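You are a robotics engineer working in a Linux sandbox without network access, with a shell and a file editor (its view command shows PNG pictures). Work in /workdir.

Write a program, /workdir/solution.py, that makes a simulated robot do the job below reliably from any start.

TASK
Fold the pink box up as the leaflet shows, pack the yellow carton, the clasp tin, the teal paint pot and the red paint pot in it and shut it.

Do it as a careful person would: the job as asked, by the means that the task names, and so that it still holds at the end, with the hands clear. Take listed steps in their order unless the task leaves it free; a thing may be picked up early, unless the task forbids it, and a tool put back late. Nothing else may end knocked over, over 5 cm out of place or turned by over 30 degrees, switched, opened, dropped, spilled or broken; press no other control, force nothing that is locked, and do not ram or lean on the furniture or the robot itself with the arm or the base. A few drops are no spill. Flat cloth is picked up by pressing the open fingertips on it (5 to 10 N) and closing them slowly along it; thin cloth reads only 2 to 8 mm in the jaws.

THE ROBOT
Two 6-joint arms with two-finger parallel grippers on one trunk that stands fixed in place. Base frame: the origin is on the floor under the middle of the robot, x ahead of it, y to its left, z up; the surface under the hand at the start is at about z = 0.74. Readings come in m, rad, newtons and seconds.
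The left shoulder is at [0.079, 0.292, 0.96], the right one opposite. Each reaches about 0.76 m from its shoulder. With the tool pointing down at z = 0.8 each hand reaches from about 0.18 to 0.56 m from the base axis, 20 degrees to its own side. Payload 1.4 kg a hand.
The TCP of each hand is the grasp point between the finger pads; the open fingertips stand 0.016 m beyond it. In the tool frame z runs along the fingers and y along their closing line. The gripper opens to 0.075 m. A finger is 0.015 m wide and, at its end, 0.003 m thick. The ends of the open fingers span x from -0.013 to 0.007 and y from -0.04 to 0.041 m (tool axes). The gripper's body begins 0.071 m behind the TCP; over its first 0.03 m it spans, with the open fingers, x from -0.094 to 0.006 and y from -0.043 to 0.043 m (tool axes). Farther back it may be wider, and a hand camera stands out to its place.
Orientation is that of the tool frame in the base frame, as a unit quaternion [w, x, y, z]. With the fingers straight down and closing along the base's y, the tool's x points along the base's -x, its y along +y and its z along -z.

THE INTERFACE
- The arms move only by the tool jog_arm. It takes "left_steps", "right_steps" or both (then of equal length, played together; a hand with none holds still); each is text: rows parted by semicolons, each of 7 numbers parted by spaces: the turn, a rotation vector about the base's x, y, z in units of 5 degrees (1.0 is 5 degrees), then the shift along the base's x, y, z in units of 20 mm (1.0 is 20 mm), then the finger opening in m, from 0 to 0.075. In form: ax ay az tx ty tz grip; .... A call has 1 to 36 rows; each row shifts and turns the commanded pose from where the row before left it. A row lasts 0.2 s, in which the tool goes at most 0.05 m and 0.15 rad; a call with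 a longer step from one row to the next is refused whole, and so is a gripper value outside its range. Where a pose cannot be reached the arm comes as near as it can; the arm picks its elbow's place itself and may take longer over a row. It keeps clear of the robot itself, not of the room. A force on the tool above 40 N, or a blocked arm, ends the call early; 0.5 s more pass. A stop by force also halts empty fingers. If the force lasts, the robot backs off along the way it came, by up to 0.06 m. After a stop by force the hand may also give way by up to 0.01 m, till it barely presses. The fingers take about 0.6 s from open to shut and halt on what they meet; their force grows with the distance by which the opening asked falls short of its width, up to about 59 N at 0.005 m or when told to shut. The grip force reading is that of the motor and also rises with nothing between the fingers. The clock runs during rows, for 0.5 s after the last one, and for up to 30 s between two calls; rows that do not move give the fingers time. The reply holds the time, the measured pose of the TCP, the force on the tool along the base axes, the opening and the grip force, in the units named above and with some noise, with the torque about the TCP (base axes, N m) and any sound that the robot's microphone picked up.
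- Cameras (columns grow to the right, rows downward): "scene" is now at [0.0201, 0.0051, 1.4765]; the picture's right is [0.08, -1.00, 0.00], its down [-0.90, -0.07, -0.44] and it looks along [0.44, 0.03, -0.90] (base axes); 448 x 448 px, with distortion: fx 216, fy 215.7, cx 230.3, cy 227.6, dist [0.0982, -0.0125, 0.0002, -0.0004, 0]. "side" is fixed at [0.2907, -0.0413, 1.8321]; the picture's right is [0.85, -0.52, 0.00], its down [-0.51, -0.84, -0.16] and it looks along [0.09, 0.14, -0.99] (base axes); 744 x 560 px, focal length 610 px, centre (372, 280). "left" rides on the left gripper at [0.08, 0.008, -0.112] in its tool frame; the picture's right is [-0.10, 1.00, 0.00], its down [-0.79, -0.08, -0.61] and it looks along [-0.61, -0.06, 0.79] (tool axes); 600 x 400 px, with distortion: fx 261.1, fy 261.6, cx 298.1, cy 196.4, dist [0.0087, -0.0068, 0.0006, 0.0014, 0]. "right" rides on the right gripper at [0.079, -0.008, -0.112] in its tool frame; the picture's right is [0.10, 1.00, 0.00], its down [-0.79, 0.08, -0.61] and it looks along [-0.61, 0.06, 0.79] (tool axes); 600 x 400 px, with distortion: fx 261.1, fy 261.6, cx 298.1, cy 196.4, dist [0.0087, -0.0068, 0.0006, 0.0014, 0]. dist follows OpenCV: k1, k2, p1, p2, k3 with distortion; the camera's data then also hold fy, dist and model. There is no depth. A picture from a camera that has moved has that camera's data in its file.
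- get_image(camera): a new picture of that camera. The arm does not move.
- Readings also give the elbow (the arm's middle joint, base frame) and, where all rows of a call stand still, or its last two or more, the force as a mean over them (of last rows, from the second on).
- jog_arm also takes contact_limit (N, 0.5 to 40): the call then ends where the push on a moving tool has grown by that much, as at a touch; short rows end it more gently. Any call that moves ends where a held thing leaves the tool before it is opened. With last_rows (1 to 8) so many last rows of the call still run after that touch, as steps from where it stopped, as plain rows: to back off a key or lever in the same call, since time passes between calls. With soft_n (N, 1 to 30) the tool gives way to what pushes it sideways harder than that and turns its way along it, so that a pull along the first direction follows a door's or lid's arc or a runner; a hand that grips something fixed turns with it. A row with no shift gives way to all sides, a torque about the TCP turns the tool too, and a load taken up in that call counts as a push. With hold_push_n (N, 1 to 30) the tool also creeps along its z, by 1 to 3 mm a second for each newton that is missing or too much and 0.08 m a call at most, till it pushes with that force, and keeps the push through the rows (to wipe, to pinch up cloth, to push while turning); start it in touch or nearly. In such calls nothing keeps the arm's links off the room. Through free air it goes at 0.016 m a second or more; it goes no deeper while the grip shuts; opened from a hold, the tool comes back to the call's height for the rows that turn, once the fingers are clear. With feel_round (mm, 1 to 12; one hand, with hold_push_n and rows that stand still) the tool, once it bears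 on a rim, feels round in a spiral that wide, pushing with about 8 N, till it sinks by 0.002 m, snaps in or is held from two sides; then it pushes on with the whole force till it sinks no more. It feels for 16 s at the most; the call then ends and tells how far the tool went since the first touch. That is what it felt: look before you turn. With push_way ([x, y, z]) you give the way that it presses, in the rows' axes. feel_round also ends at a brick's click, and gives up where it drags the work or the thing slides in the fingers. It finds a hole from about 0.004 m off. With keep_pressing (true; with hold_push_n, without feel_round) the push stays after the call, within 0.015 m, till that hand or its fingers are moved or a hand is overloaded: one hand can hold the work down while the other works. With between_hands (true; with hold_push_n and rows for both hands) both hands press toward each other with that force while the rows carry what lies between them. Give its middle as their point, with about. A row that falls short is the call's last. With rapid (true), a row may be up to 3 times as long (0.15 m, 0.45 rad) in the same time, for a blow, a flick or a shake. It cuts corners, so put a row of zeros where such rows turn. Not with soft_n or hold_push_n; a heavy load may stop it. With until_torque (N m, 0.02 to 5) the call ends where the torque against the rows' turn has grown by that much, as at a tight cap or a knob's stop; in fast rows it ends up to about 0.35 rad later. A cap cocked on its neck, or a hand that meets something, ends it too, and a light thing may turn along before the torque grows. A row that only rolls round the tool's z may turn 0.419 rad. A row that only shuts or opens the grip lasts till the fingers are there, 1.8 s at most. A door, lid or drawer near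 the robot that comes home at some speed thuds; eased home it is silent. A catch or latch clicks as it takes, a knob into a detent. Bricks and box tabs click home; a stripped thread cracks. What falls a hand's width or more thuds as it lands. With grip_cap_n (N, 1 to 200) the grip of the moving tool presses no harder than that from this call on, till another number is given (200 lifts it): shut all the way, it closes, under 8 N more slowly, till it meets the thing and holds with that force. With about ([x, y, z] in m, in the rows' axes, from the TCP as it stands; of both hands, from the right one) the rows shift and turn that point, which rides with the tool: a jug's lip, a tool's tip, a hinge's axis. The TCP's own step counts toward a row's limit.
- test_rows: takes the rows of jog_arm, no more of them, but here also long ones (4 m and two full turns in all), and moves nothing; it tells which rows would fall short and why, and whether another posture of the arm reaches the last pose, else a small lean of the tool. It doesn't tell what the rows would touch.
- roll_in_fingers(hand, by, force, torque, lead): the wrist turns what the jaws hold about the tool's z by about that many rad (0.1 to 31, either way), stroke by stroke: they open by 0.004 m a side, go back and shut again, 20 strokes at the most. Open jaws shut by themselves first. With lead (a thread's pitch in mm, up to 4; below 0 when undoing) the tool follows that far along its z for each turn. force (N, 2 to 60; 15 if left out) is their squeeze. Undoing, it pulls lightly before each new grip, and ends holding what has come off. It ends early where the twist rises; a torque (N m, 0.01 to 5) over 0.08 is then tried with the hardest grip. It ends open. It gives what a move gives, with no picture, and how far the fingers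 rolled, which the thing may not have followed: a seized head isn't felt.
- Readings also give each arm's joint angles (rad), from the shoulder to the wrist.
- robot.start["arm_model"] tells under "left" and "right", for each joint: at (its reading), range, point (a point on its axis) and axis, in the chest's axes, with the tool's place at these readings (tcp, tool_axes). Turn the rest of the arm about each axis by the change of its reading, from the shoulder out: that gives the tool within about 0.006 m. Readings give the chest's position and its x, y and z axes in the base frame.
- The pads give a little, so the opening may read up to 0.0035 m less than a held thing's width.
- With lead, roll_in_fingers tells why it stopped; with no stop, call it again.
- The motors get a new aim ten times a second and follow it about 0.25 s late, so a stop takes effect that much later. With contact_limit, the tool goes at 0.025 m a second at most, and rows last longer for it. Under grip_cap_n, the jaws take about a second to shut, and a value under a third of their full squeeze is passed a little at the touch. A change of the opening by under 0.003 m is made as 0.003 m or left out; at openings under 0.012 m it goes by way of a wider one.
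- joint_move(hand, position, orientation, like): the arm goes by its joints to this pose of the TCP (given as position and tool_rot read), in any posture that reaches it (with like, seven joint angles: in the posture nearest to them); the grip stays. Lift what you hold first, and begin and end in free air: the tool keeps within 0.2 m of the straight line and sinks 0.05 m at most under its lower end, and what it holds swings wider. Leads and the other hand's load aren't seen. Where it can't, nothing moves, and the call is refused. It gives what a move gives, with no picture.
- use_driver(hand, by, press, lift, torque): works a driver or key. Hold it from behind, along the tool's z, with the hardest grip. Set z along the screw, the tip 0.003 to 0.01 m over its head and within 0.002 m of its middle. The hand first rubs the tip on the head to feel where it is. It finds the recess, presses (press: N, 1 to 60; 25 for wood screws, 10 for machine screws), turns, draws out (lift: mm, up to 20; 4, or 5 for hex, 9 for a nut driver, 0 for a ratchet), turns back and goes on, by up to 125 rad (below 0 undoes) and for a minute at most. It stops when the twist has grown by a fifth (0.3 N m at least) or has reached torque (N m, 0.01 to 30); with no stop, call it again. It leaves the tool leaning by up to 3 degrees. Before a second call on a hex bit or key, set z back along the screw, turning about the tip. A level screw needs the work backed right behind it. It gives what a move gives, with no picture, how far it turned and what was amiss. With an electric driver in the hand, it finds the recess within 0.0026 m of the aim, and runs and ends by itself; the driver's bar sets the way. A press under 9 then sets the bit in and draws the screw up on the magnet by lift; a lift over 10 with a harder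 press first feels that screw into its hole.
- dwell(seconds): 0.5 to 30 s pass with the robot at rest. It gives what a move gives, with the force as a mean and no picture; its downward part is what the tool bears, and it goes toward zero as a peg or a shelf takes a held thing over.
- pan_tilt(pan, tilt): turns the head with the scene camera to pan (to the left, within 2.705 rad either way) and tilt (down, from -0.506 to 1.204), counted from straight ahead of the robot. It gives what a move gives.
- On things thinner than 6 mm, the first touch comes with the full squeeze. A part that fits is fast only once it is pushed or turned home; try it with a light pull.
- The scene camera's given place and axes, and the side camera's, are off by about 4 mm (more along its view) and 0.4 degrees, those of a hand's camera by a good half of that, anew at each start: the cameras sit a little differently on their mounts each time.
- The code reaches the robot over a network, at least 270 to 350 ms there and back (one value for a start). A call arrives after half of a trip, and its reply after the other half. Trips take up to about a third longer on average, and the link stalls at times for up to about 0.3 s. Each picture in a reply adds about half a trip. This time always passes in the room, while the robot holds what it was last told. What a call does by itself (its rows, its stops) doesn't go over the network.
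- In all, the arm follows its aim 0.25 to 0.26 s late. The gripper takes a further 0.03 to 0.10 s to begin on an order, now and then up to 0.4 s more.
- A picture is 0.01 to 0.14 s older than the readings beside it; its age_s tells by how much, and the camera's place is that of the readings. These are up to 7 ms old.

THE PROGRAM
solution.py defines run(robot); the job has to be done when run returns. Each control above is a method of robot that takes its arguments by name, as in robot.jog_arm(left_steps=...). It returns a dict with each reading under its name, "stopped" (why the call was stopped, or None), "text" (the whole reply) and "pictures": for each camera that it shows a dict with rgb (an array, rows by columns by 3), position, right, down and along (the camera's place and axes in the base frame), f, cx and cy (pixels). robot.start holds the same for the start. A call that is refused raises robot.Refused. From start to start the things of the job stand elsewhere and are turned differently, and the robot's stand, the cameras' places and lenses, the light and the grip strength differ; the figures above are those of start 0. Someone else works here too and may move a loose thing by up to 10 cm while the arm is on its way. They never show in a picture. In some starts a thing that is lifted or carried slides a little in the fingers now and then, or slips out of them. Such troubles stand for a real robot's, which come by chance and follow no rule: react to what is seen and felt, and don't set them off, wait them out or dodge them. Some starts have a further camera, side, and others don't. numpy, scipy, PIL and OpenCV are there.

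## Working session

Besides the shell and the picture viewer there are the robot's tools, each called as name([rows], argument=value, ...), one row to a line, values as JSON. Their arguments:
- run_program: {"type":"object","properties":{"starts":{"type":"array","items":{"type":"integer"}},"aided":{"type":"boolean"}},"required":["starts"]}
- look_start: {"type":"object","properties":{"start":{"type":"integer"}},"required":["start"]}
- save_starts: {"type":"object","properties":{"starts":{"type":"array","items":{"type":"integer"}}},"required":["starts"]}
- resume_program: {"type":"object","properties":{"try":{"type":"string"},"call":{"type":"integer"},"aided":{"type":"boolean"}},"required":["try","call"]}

Start 0 reads:
t: 0.0
left_position: [0.3601, 0.1611, 0.9531]
left_tool_rot: [-0.001, 0.004, 1.0, 0.003]
left_contact_force: [-0.1, 0.6, 0.6]
left_ft_torque: [-0.01, 0.01, 0.0]
left_gripper_width: 0.0751
left_gripper_force: 0.1
left_joint angles: [0.386, 0.387, 0.0, 1.466, 1.29, 1.576, 0.379]
left_elbow: [0.171, 0.255, 1.204]
right_position: [0.3222, -0.0932, 0.952]
right_tool_rot: [0.004, -0.001, 1.0, 0.001]
right_contact_force: [-1.1, 0.6, -0.2]
right_ft_torque: [-0.02, 0.01, 0.0]
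right_gripper_width: 0.0751
right_gripper_force: 0.0
right_joint angles: [0.597, 0.372, 0.0, 1.491, 1.271, 1.574, 0.593]
right_elbow: [0.1558, -0.2348, 1.2059]
chest position: [-0.0002, 0.0001, 0.9601]
chest axes: [[1.0, -0.0004, 0.0], [0.0004, 1.0, 0.0], [0.0, 0.0, 1.0]]
head pan, tilt: [0.077, 1.117]
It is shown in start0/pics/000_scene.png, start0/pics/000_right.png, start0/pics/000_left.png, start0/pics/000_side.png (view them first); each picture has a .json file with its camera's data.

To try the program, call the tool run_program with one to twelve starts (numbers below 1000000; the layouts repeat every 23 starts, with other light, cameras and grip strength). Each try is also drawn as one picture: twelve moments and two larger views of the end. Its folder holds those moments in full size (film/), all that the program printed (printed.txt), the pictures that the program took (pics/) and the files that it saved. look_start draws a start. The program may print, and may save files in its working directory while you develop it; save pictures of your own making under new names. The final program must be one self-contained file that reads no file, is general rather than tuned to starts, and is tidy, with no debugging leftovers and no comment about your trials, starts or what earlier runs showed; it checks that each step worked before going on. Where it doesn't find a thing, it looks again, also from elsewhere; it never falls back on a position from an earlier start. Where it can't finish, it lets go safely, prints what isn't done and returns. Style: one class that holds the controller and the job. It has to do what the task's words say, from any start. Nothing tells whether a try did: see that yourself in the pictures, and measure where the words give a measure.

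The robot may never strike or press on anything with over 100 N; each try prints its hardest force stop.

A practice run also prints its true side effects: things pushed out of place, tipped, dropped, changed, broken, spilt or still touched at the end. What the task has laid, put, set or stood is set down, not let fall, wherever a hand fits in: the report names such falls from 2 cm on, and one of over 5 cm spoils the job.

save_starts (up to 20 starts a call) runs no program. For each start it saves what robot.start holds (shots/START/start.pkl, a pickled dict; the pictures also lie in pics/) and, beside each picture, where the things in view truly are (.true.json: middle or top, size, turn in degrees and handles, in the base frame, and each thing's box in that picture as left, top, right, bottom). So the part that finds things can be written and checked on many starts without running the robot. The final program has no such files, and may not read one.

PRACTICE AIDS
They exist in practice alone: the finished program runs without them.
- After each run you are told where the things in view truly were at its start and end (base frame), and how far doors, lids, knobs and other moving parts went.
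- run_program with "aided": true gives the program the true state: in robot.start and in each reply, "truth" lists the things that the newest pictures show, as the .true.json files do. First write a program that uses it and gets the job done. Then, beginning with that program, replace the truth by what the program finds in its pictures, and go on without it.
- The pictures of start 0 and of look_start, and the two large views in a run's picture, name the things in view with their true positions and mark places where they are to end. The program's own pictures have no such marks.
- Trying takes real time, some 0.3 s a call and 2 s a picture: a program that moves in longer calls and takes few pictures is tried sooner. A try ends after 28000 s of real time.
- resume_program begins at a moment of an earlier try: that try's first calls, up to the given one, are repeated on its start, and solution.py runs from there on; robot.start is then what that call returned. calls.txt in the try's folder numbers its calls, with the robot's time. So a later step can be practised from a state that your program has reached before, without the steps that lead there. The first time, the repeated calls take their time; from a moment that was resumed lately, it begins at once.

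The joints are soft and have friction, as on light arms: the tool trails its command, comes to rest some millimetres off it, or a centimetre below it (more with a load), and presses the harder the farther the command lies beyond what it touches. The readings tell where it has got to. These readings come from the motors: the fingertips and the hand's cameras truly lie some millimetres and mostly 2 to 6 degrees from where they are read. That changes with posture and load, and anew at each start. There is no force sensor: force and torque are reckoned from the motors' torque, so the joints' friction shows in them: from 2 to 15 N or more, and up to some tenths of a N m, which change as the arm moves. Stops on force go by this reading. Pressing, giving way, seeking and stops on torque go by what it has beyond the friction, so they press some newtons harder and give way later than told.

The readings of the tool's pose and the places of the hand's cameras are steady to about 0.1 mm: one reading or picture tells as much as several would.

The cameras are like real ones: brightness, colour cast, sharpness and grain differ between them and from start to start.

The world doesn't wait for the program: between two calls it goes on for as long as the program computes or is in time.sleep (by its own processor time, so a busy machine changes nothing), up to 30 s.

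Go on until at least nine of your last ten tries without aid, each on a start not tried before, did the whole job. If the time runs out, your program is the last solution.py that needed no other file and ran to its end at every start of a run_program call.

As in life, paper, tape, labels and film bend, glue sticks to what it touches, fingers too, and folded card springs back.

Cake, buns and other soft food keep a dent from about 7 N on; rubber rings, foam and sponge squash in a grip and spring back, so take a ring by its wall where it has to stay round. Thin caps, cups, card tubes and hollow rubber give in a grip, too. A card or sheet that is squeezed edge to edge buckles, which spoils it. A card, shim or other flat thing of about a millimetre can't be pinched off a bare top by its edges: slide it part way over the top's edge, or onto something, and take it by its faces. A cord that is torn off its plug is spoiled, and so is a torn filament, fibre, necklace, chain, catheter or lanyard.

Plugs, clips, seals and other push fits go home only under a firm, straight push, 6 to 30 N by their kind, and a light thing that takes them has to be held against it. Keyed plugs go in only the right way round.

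```bash
cd /workdir; ls -laR . | head -50; cat start0/pics/*.json | head -150; nproc; free -g; python3 -c "import sys; print(sys.version)"
```

```text
.:
total 16
drwxr-xr-x  4 agent agent 4096 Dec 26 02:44 .
drwxr-xr-x 22 root  root  4096 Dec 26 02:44 ..
drwxr-xr-x  2 agent agent 4096 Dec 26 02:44 pics
drwxr-xr-x  3 agent agent 4096 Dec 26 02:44 start0

./pics:
total 8
drwxr-xr-x 2 agent agent 4096 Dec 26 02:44 .
drwxr-xr-x 4 agent agent 4096 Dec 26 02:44 ..

./start0:
total 12
drwxr-xr-x 3 agent agent 4096 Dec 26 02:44 .
drwxr-xr-x 4 agent agent 4096 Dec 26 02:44 ..
drwxr-xr-x 2 agent agent 4096 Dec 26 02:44 pics

./start0/pics:
total 1556
drwxr-xr-x 2 agent agent   4096 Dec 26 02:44 .
drwxr-xr-x 3 agent agent   4096 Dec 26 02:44 ..
-rw-r--r-- 1 agent agent    275 Jan  1  1970 000_left.json
-rw-r--r-- 1 agent agent 317390 Jan  1  1970 000_left.png
-rw-r--r-- 1 agent agent    276 Jan  1  1970 000_right.json
-rw-r--r-- 1 agent agent 299674 Jan  1  1970 000_right.png
-rw-r--r-- 1 agent agent    277 Jan  1  1970 000_scene.json
-rw-r--r-- 1 agent agent 328936 Jan  1  1970 000_scene.png
-rw-r--r-- 1 agent agent    198 Jan  1  1970 000_side.json
-rw-r--r-- 1 agent agent 613842 Jan  1  1970 000_side.png
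{"position": [0.2815, 0.1688, 1.0654], "right": [0.1044, 0.9946, 0.004], "down": [0.7869, -0.085, 0.6112], "along": [0.6082, -0.0606, -0.7915], "f": 261.1, "cx": 298.1, "cy": 196.4, "fy": 261.6, "dist": [0.0087, -0.0068, 0.0006, 0.0014, 0], "model": "radial", "age_s": 0.033}{"position": [0.2424, -0.0999, 1.0631], "right": [-0.1003, 0.995, -0.0011], "down": [0.7816, 0.0795, 0.6187], "along": [0.6157, 0.0613, -0.7856], "f": 261.1, "cx": 298.1, "cy": 196.4, "fy": 261.6, "dist": [0.0087, -0.0068, 0.0006, 0.0014, 0], "model": "radial", "age_s": 0.02}{"position": [0.0201, 0.0051, 1.4765], "right": [0.0763, -0.9971, 0.0], "down": [-0.8961, -0.0686, -0.4386], "along": [0.4373, 0.0335, -0.8987], "f": 216.0, "cx": 230.3, "cy": 227.6, "fy": 215.7, "dist": [0.0982, -0.0125, 0.0002, -0.0004, 0], "model": "radial", "age_s": 0.024}{"position": [0.2907, -0.0413, 1.8321], "right": [0.853, -0.5219, 0.0], "down": [-0.5149, -0.8416, -0.1631], "along": [0.0851, 0.1391, -0.9866], "f": 610.3, "cx": 372.0, "cy": 280.0, "age_s": 0.058}2
               total        used        free      shared  buff/cache   available
Mem:               3           0           3           0           0           3
Swap:              0           0           0
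3.13.15 (main, Aug  5 2026, 12:25:43) [GCC 15.3.0]
```

View /workdir/start0/pics/000_scene.png

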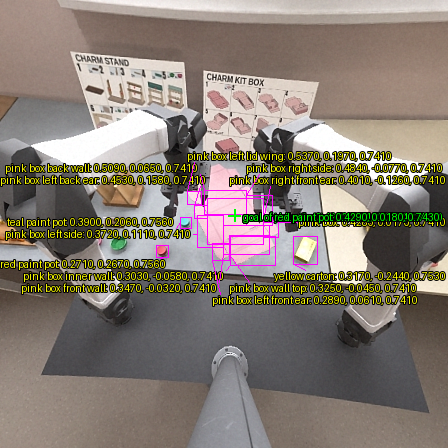

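View /workdir/start0/pics/000_right.png

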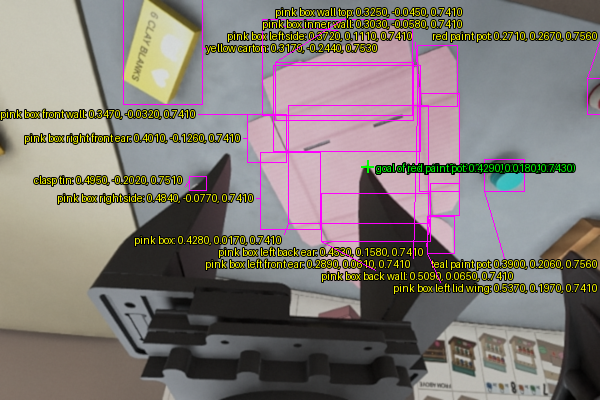

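View /workdir/start0/pics/000_left.png

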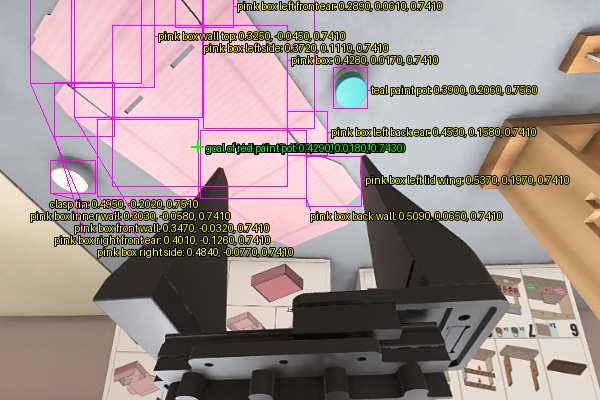

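View /workdir/start0/pics/000_side.png

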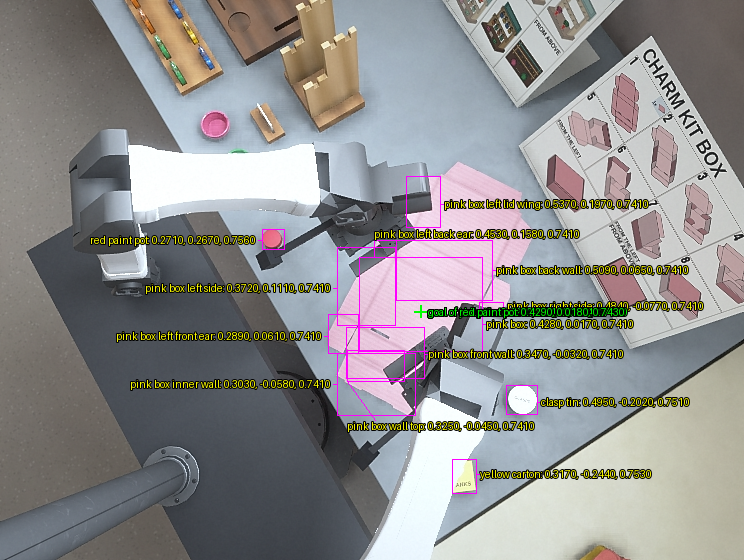

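save_starts(starts=[0,1,2,3,4,5,6,7,8,9,10,11])

```text
shots/0: start.pkl, pics/000_scene.true.json, pics/000_right.true.json, pics/000_left.true.json, pics/000_side.true.json
shots/1: start.pkl, pics/000_scene.true.json, pics/000_right.true.json, pics/000_left.true.json, pics/000_side.true.json
shots/2: start.pkl, pics/000_scene.true.json, pics/000_right.true.json, pics/000_left.true.json, pics/000_side.true.json
shots/3: start.pkl, pics/000_scene.true.json, pics/000_right.true.json, pics/000_left.true.json, pics/000_side.true.json
shots/4: start.pkl, pics/000_scene.true.json, pics/000_right.true.json, pics/000_left.true.json, pics/000_side.true.json
shots/5: start.pkl, pics/000_scene.true.json, pics/000_right.true.json, pics/000_left.true.json, pics/000_side.true.json
shots/6: start.pkl, pics/000_scene.true.json, pics/000_right.true.json, pics/000_left.true.json, pics/000_side.true.json
shots/7: start.pkl, pics/000_scene.true.json, pics/000_right.true.json, pics/000_left.true.json, pics/000_side.true.json
shots/8: start.pkl, pics/000_scene.true.json, pics/000_right.true.json, pics/000_left.true.json, pics/000_side.true.json
shots/9: start.pkl, pics/000_scene.true.json, pics/000_right.true.json, pics/000_left.true.json, pics/000_side.true.json
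shots/10: start.pkl, pics/000_scene.true.json, pics/000_right.true.json, pics/000_left.true.json, pics/000_side.true.json
shots/11: start.pkl, pics/000_scene.true.json, pics/000_right.true.json, pics/000_left.true.json, pics/000_side.true.json
```

```bash
cd /workdir; ls -la shots/0 shots/0/pics; cat shots/0/pics/000_side.true.json; echo; python3 -c "
import pickle
s=pickle.load(open('shots/0/start.pkl','rb'))
for k,v in s.items():
    if k=='pictures':
        for c,p in v.items(): print(c,{a:(b if a!='rgb' else b.shape) for a,b in p.items()})
    else: print(k,':',v)
"; pip list 2>/dev/null
```

```text
shots/0:
total 3236
drwxr-xr-x  3 agent agent    4096 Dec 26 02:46 .
drwxr-xr-x 14 agent agent    4096 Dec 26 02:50 ..
drwxr-xr-x  2 agent agent    4096 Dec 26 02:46 pics
-rw-r--r--  1 agent agent 3297538 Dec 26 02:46 start.pkl

shots/0/pics:
total 1512
drwxr-xr-x 2 agent agent   4096 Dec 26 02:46 .
drwxr-xr-x 3 agent agent   4096 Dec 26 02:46 ..
-rw-r--r-- 1 agent agent    275 Jan  1  1970 000_left.json
-rw-r--r-- 1 agent agent 298963 Jan  1  1970 000_left.png
-rw-r--r-- 1 agent agent   3227 Jan  1  1970 000_left.true.json
-rw-r--r-- 1 agent agent    276 Jan  1  1970 000_right.json
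-rw-r--r-- 1 agent agent 275134 Jan  1  1970 000_right.png
-rw-r--r-- 1 agent agent   3292 Jan  1  1970 000_right.true.json
-rw-r--r-- 1 agent agent    277 Jan  1  1970 000_scene.json
-rw-r--r-- 1 agent agent 323518 Jan  1  1970 000_scene.png
-rw-r--r-- 1 agent agent   3270 Jan  1  1970 000_scene.true.json
-rw-r--r-- 1 agent agent    198 Jan  1  1970 000_side.json
-rw-r--r-- 1 agent agent 604001 Jan  1  1970 000_side.png
-rw-r--r-- 1 agent agent   3241 Jan  1  1970 000_side.true.json
{"time_s": 0.0, "things": [{"name": "pink box", "centre": [0.428, 0.017, 0.741], "size": [0.173, 0.143, 0.003], "yaw": -59.0, "tilt": 0, "foot_top_z": [0.74, 0.743], "box": [359, 257, 482, 351]}, {"name": "yellow carton", "centre": [0.317, -0.244, 0.753], "size": [0.085, 0.048, 0.026], "yaw": -25.0, "tilt": 0, "foot_top_z": [0.74, 0.766], "box": [452, 459, 476, 493]}, {"name": "pink box inside", "top": [0.429, 0.018, 0.743], "size": [0.146, 0.106], "yaw": -59.0}, {"name": "clasp tin", "centre": [0.495, -0.202, 0.751], "size": [0.05, 0.05, 0.022], "yaw": -50.0, "tilt": 0, "foot_top_z": [0.74, 0.762], "box": [506, 385, 537, 414]}, {"name": "teal paint pot", "centre": [0.39, 0.206, 0.756], "size": [0.034, 0.034, 0.032], "yaw": -142.0, "tilt": 0, "foot_top_z": [0.74, 0.772]}, {"name": "red paint pot", "centre": [0.271, 0.267, 0.756], "size": [0.034, 0.034, 0.032], "yaw": 106.0, "tilt": 0, "foot_top_z": [0.74, 0.772], "box": [262, 229, 284, 249]}, {"name": "pink box left side", "centre": [0.372, 0.111, 0.741], "moves": "turns", "axis": [0.86, 0.51, 0.0], "pivot": [0.384, 0.091, 0.741], "now": 0.0, "shut_open": [90.0, 0.0], "box": [337, 247, 395, 325]}, {"name": "pink box inner wall", "centre": [0.303, -0.058, 0.741], "handles": [[0.291, -0.065, 0.741]], "moves": "turns", "axis": [-0.51, 0.86, 0.0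], "pivot": [0.322, -0.046, 0.741], "now": 0.0, "shut_open": [90.0, 0.0], "box": [337, 353, 415, 415]}, {"name": "pink box wall top", "centre": [0.325, -0.045, 0.741], "moves": "turns", "axis": [-0.51, 0.86, 0.0], "pivot": [0.328, -0.043, 0.741], "now": -0.0, "shut_open": [90.0, 0.0], "box": [347, 350, 404, 381]}, {"name": "pink box front wall", "centre": [0.347, -0.032, 0.741], "moves": "turns", "axis": [-0.51, 0.86, 0.0], "pivot": [0.366, -0.02, 0.741], "now": -0.0, "shut_open": [90.0, 0.0], "box": [346, 327, 424, 378]}, {"name": "pink box right front ear", "centre": [0.401, -0.126, 0.741], "handles": [[0.379, -0.134, 0.741]], "moves": "turns", "axis": [-0.51, 0.86, 0.0], "pivot": [0.426, -0.112, 0.741], "now": -0.0, "shut_open": [90.0, 0.0]}, {"name": "pink box left back ear", "centre": [0.453, 0.158, 0.741], "handles": [[0.474, 0.16, 0.741]], "moves": "turns", "axis": [0.51, -0.86, 0.0], "pivot": [0.43, 0.146, 0.741], "now": 0.0, "shut_open": [90.0, 0.0], "box": [374, 240, 396, 257]}, {"name": "pink box left front ear", "centre": [0.289, 0.061, 0.741], "handles": [[0.275, 0.042, 0.741]], "moves": "turns", "axis": [-0.51, 0.86, 0.0], "pivot": [0.313, 0.076, 0.741], "now": -0.0, "shut_open": [90.0, 0.0], "box": [328, 314, 358, 353]}, {"name": "pink box right side", "centre": [0.484, -0.077, 0.741], "moves": "turns", "axis": [-0.86, -0.51, 0.0], "pivot": [0.472, -0.058, 0.741], "now": 0.0, "shut_open": [90.0, 0.0], "box": [479, 302, 503, 315]}, {"name": "pink box back wall", "centre": [0.509, 0.065, 0.741], "moves": "turns", "axis": [0.51, -0.86, 0.0], "pivot": [0.489, 0.053, 0.741], "now": -0.0, "shut_open": [90.0, 0.0], "box": [396, 240, 492, 300]}, {"name": "pink box left lid wing", "centre": [0.537, 0.197, 0.741], "handles": [[0.54, 0.213, 0.741]], "moves": "turns",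 "axis": [0.86, 0.51, 0.0], "pivot": [0.543, 0.181, 0.741], "now": 0.0, "shut_open": [90.0, 0.0], "box": [406, 176, 440, 227]}]}
stopped : None
text : t: 0.0
left_position: [0.3601, 0.1611, 0.9531]
left_tool_rot: [-0.001, 0.004, 1.0, 0.003]
left_contact_force: [-0.1, 0.6, 0.6]
left_ft_torque: [-0.01, 0.01, 0.0]
left_gripper_width: 0.0751
left_gripper_force: 0.1
left_joint angles: [0.386, 0.387, 0.0, 1.466, 1.29, 1.576, 0.379]
left_elbow: [0.171, 0.255, 1.204]
right_position: [0.3222, -0.0932, 0.952]
right_tool_rot: [0.004, -0.001, 1.0, 0.001]
right_contact_force: [-1.1, 0.6, -0.2]
right_ft_torque: [-0.02, 0.01, 0.0]
right_gripper_width: 0.0751
right_gripper_force: 0.0
right_joint angles: [0.597, 0.372, 0.0, 1.491, 1.271, 1.574, 0.593]
right_elbow: [0.1558, -0.2348, 1.2059]
chest position: [-0.0002, 0.0001, 0.9601]
chest axes: [[1.0, -0.0004, 0.0], [0.0004, 1.0, 0.0], [0.0, 0.0, 1.0]]
head pan, tilt: [0.077, 1.117]
t : 0.0
left_position : [0.3601, 0.1611, 0.9531]
left_tool_rot : [-0.001, 0.004, 1.0, 0.003]
left_contact_force : [-0.1, 0.6, 0.6]
left_ft_torque : [-0.01, 0.01, 0.0]
left_gripper_width : 0.0751
left_gripper_force : 0.1
left_joint angles : [0.386, 0.387, 0.0, 1.466, 1.29, 1.576, 0.379]
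left_elbow : [0.171, 0.255, 1.204]
right_position : [0.3222, -0.0932, 0.952]
right_tool_rot : [0.004, -0.001, 1.0, 0.001]
right_contact_force : [-1.1, 0.6, -0.2]
right_ft_torque : [-0.02, 0.01, 0.0]
right_gripper_width : 0.0751
right_gripper_force : 0.0
right_joint angles : [0.597, 0.372, 0.0, 1.491, 1.271, 1.574, 0.593]
right_elbow : [0.1558, -0.2348, 1.2059]
chest position : [-0.0002, 0.0001, 0.9601]
chest axes : [[1.0, -0.0004, 0.0], [0.0004, 1.0, 0.0], [0.0, 0.0, 1.0]]
head pan, tilt : [0.077, 1.117]
scene {'position': array([0.0201, 0.0051, 1.4765]), 'right': array([ 0.0763, -0.9971,  0.    ]), 'down': array([-0.8961, -0.0686, -0.4386]), 'along': array([ 0.4373,  0.0335, -0.8987]), 'f': 216.0, 'cx': 230.3, 'cy': 227.6, 'fy': 215.7, 'dist': array([ 0.0982, -0.0125,  0.0002, -0.0004,  0.    ]), 'model': 'radial', 'age_s': 0.024, 'rgb': (448, 448, 3)}
right {'position': array([ 0.2424, -0.0999,  1.0631]), 'right': array([-0.1003,  0.995 , -0.0011]), 'down': array([0.7816, 0.0795, 0.6187]), 'along': array([ 0.6157,  0.0613, -0.7856]), 'f': 261.1, 'cx': 298.1, 'cy': 196.4, 'fy': 261.6, 'dist': array([ 0.0087, -0.0068,  0.0006,  0.0014,  0.    ]), 'model': 'radial', 'age_s': 0.02, 'rgb': (400, 600, 3)}
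left {'position': array([0.2815, 0.1688, 1.0654]), 'right': array([0.1044, 0.9946, 0.004 ]), 'down': array([ 0.7869, -0.085 ,  0.6112]), 'along': array([ 0.6082, -0.0606, -0.7915]), 'f': 261.1, 'cx': 298.1, 'cy': 196.4, 'fy': 261.6, 'dist': array([ 0.0087, -0.0068,  0.0006,  0.0014,  0.    ]), 'model': 'radial', 'age_s': 0.033, 'rgb': (400, 600, 3)}
side {'position': array([ 0.2907, -0.0413,  1.8321]), 'right': array([ 0.853 , -0.5219,  0.    ]), 'down': array([-0.5149, -0.8416, -0.1631]), 'along': array([ 0.0851,  0.1391, -0.9866]), 'f': 610.3, 'cx': 372.0, 'cy': 280.0, 'age_s': 0.058, 'rgb': (560, 744, 3)}
arm_model : {'left': {'at': [0.38642, 0.38816, 0.0, 1.46695, 1.28945, 1.57568, 0.37943], 'range': [[-2.58309, 3.01942], [-1.53589, 2.05949], [0.0, 0.0], [0.03491, 3.05433], [-1.53589, 1.53589], [0.03491, 3.10669], [-2.05949, 2.05949]], 'point': [[0.06, 0.3, -0.0409], [0.0785, 0.2924, 0.0], [0.0785, 0.2924, 0.0], [0.1711, 0.2548, 0.2444], [0.4045, 0.1598, 0.2332], [0.4409, 0.1451, 0.1591], [0.4043, 0.1601, 0.1239]], 'axis': [[0.0, 0.0, -1.0], [0.3768, 0.9263, 0.0], [0.0, 0.0, 0.0], [0.3768, 0.9263, 0.0], [0.3768, 0.9263, 0.0], [0.9263, -0.3768, -0.003], [0.0009, -0.0057, 1.0]], 'slides': [False, False, False, False, False, False, False], 'tcp': [0.3601, 0.1612, -0.007], 'tool_axes': [[-1.0, 0.0069, 0.001], [0.0069, 1.0, 0.0057], [-0.0009, 0.0057, -1.0]]}, 'right': {'at': [0.5962, 0.37245, 0.0, 1.49121, 1.27025, 1.57446, 0.59324], 'range': [[-2.58309, 3.01942], [-1.53589, 2.05949], [0.0, 0.0], [0.03491, 3.05433], [-1.53589, 1.53589], [0.03491, 3.10669], [-2.05949, 2.05949]], 'point': [[0.06, -0.3, -0.0409], [0.0765, -0.2888, 0.0], [0.0765, -0.2888, 0.0], [0.156, -0.2348, 0.2459], [0.3645, -0.0934, 0.2326], [0.3976, -0.0709, 0.1589], [0.3653, -0.0931, 0.1233]], 'axis':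 [[0.0, 0.0, 1.0], [-0.5614, 0.8275, 0.0], [0.0, 0.0, 0.0], [-0.5614, 0.8275, 0.0], [-0.5614, 0.8275, 0.0], [-0.8275, -0.5614, -0.0075], [0.0083, 0.0011, -1.0]], 'slides': [False, False, False, False, False, False, False], 'tcp': [0.3223, -0.093, -0.0081], 'tool_axes': [[-1.0, -0.0029, -0.0083], [-0.0029, 1.0, 0.0011], [0.0083, 0.0011, -1.0]]}}
```

save_starts(starts=[12,13,14,15,16,17,18,19,20,21,22])

```text
shots/12: start.pkl, pics/000_scene.true.json, pics/000_right.true.json, pics/000_left.true.json, pics/000_side.true.json
shots/13: start.pkl, pics/000_scene.true.json, pics/000_right.true.json, pics/000_left.true.json, pics/000_side.true.json
shots/14: start.pkl, pics/000_scene.true.json, pics/000_right.true.json, pics/000_left.true.json, pics/000_side.true.json
shots/15: start.pkl, pics/000_scene.true.json, pics/000_right.true.json, pics/000_left.true.json, pics/000_side.true.json
shots/16: start.pkl, pics/000_scene.true.json, pics/000_right.true.json, pics/000_left.true.json, pics/000_side.true.json
shots/17: start.pkl, pics/000_scene.true.json, pics/000_right.true.json, pics/000_left.true.json, pics/000_side.true.json
shots/18: start.pkl, pics/000_scene.true.json, pics/000_right.true.json, pics/000_left.true.json, pics/000_side.true.json
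shots/19: start.pkl, pics/000_scene.true.json, pics/000_right.true.json, pics/000_left.true.json, pics/000_side.true.json
shots/20: start.pkl, pics/000_scene.true.json, pics/000_right.true.json, pics/000_left.true.json, pics/000_side.true.json
shots/21: start.pkl, pics/000_scene.true.json, pics/000_right.true.json, pics/000_left.true.json, pics/000_side.true.json
shots/22: start.pkl, pics/000_scene.true.json, pics/000_right.true.json, pics/000_left.true.json, pics/000_side.true.json
```

```bash
cd /workdir; mkdir -p v; python3 -c "
from PIL import Image
im=Image.open('shots/0/pics/000_side.png').crop((500,20,744,360)); im.resize((im.width*4,im.height*4),Image.LANCZOS).save('v/a.png')
im=Image.open('shots/0/pics/000_side.png'); im.resize((im.width*2,im.height*2),Image.LANCZOS).save('v/b.png')
W=Image.new('RGB',(448*4,448*3))
for i in range(12):
    W.paste(Image.open(f'shots/{i}/pics/000_scene.png'),((i%4)*448,(i//4)*448))
W.save('v/c.png')
"; python3 -c "
import importlib.metadata as m
print([ (d.metadata['Name'],d.version) for d in m.distributions()])"; ls shots/*/pics/000_side.png
```

```text
[('opencv-python-headless', '4.12.0.88'), ('PyOpenGL', '3.1.10'), ('scipy', '1.16.1'), ('pillow', '12.3.0'), ('fsspec', '2024.12.0'), ('numpy', '2.3.5'), ('absl-py', '2.2.2'), ('glfw', '2.10.0'), ('mujoco', '3.10.0'), ('etils', '1.12.0'), ('typing_extensions', '4.15.0'), ('importlib_resources', '6.4.4'), ('zipp', '3.21.0')]
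shots/0/pics/000_side.png
shots/1/pics/000_side.png
shots/10/pics/000_side.png
shots/11/pics/000_side.png
shots/12/pics/000_side.png
shots/13/pics/000_side.png
shots/14/pics/000_side.png
shots/15/pics/000_side.png
shots/16/pics/000_side.png
shots/17/pics/000_side.png
shots/18/pics/000_side.png
shots/19/pics/000_side.png
shots/2/pics/000_side.png
shots/20/pics/000_side.png
shots/21/pics/000_side.png
shots/22/pics/000_side.png
shots/3/pics/000_side.png
shots/4/pics/000_side.png
shots/5/pics/000_side.png
shots/6/pics/000_side.png
shots/7/pics/000_side.png
shots/8/pics/000_side.png
shots/9/pics/000_side.png
```

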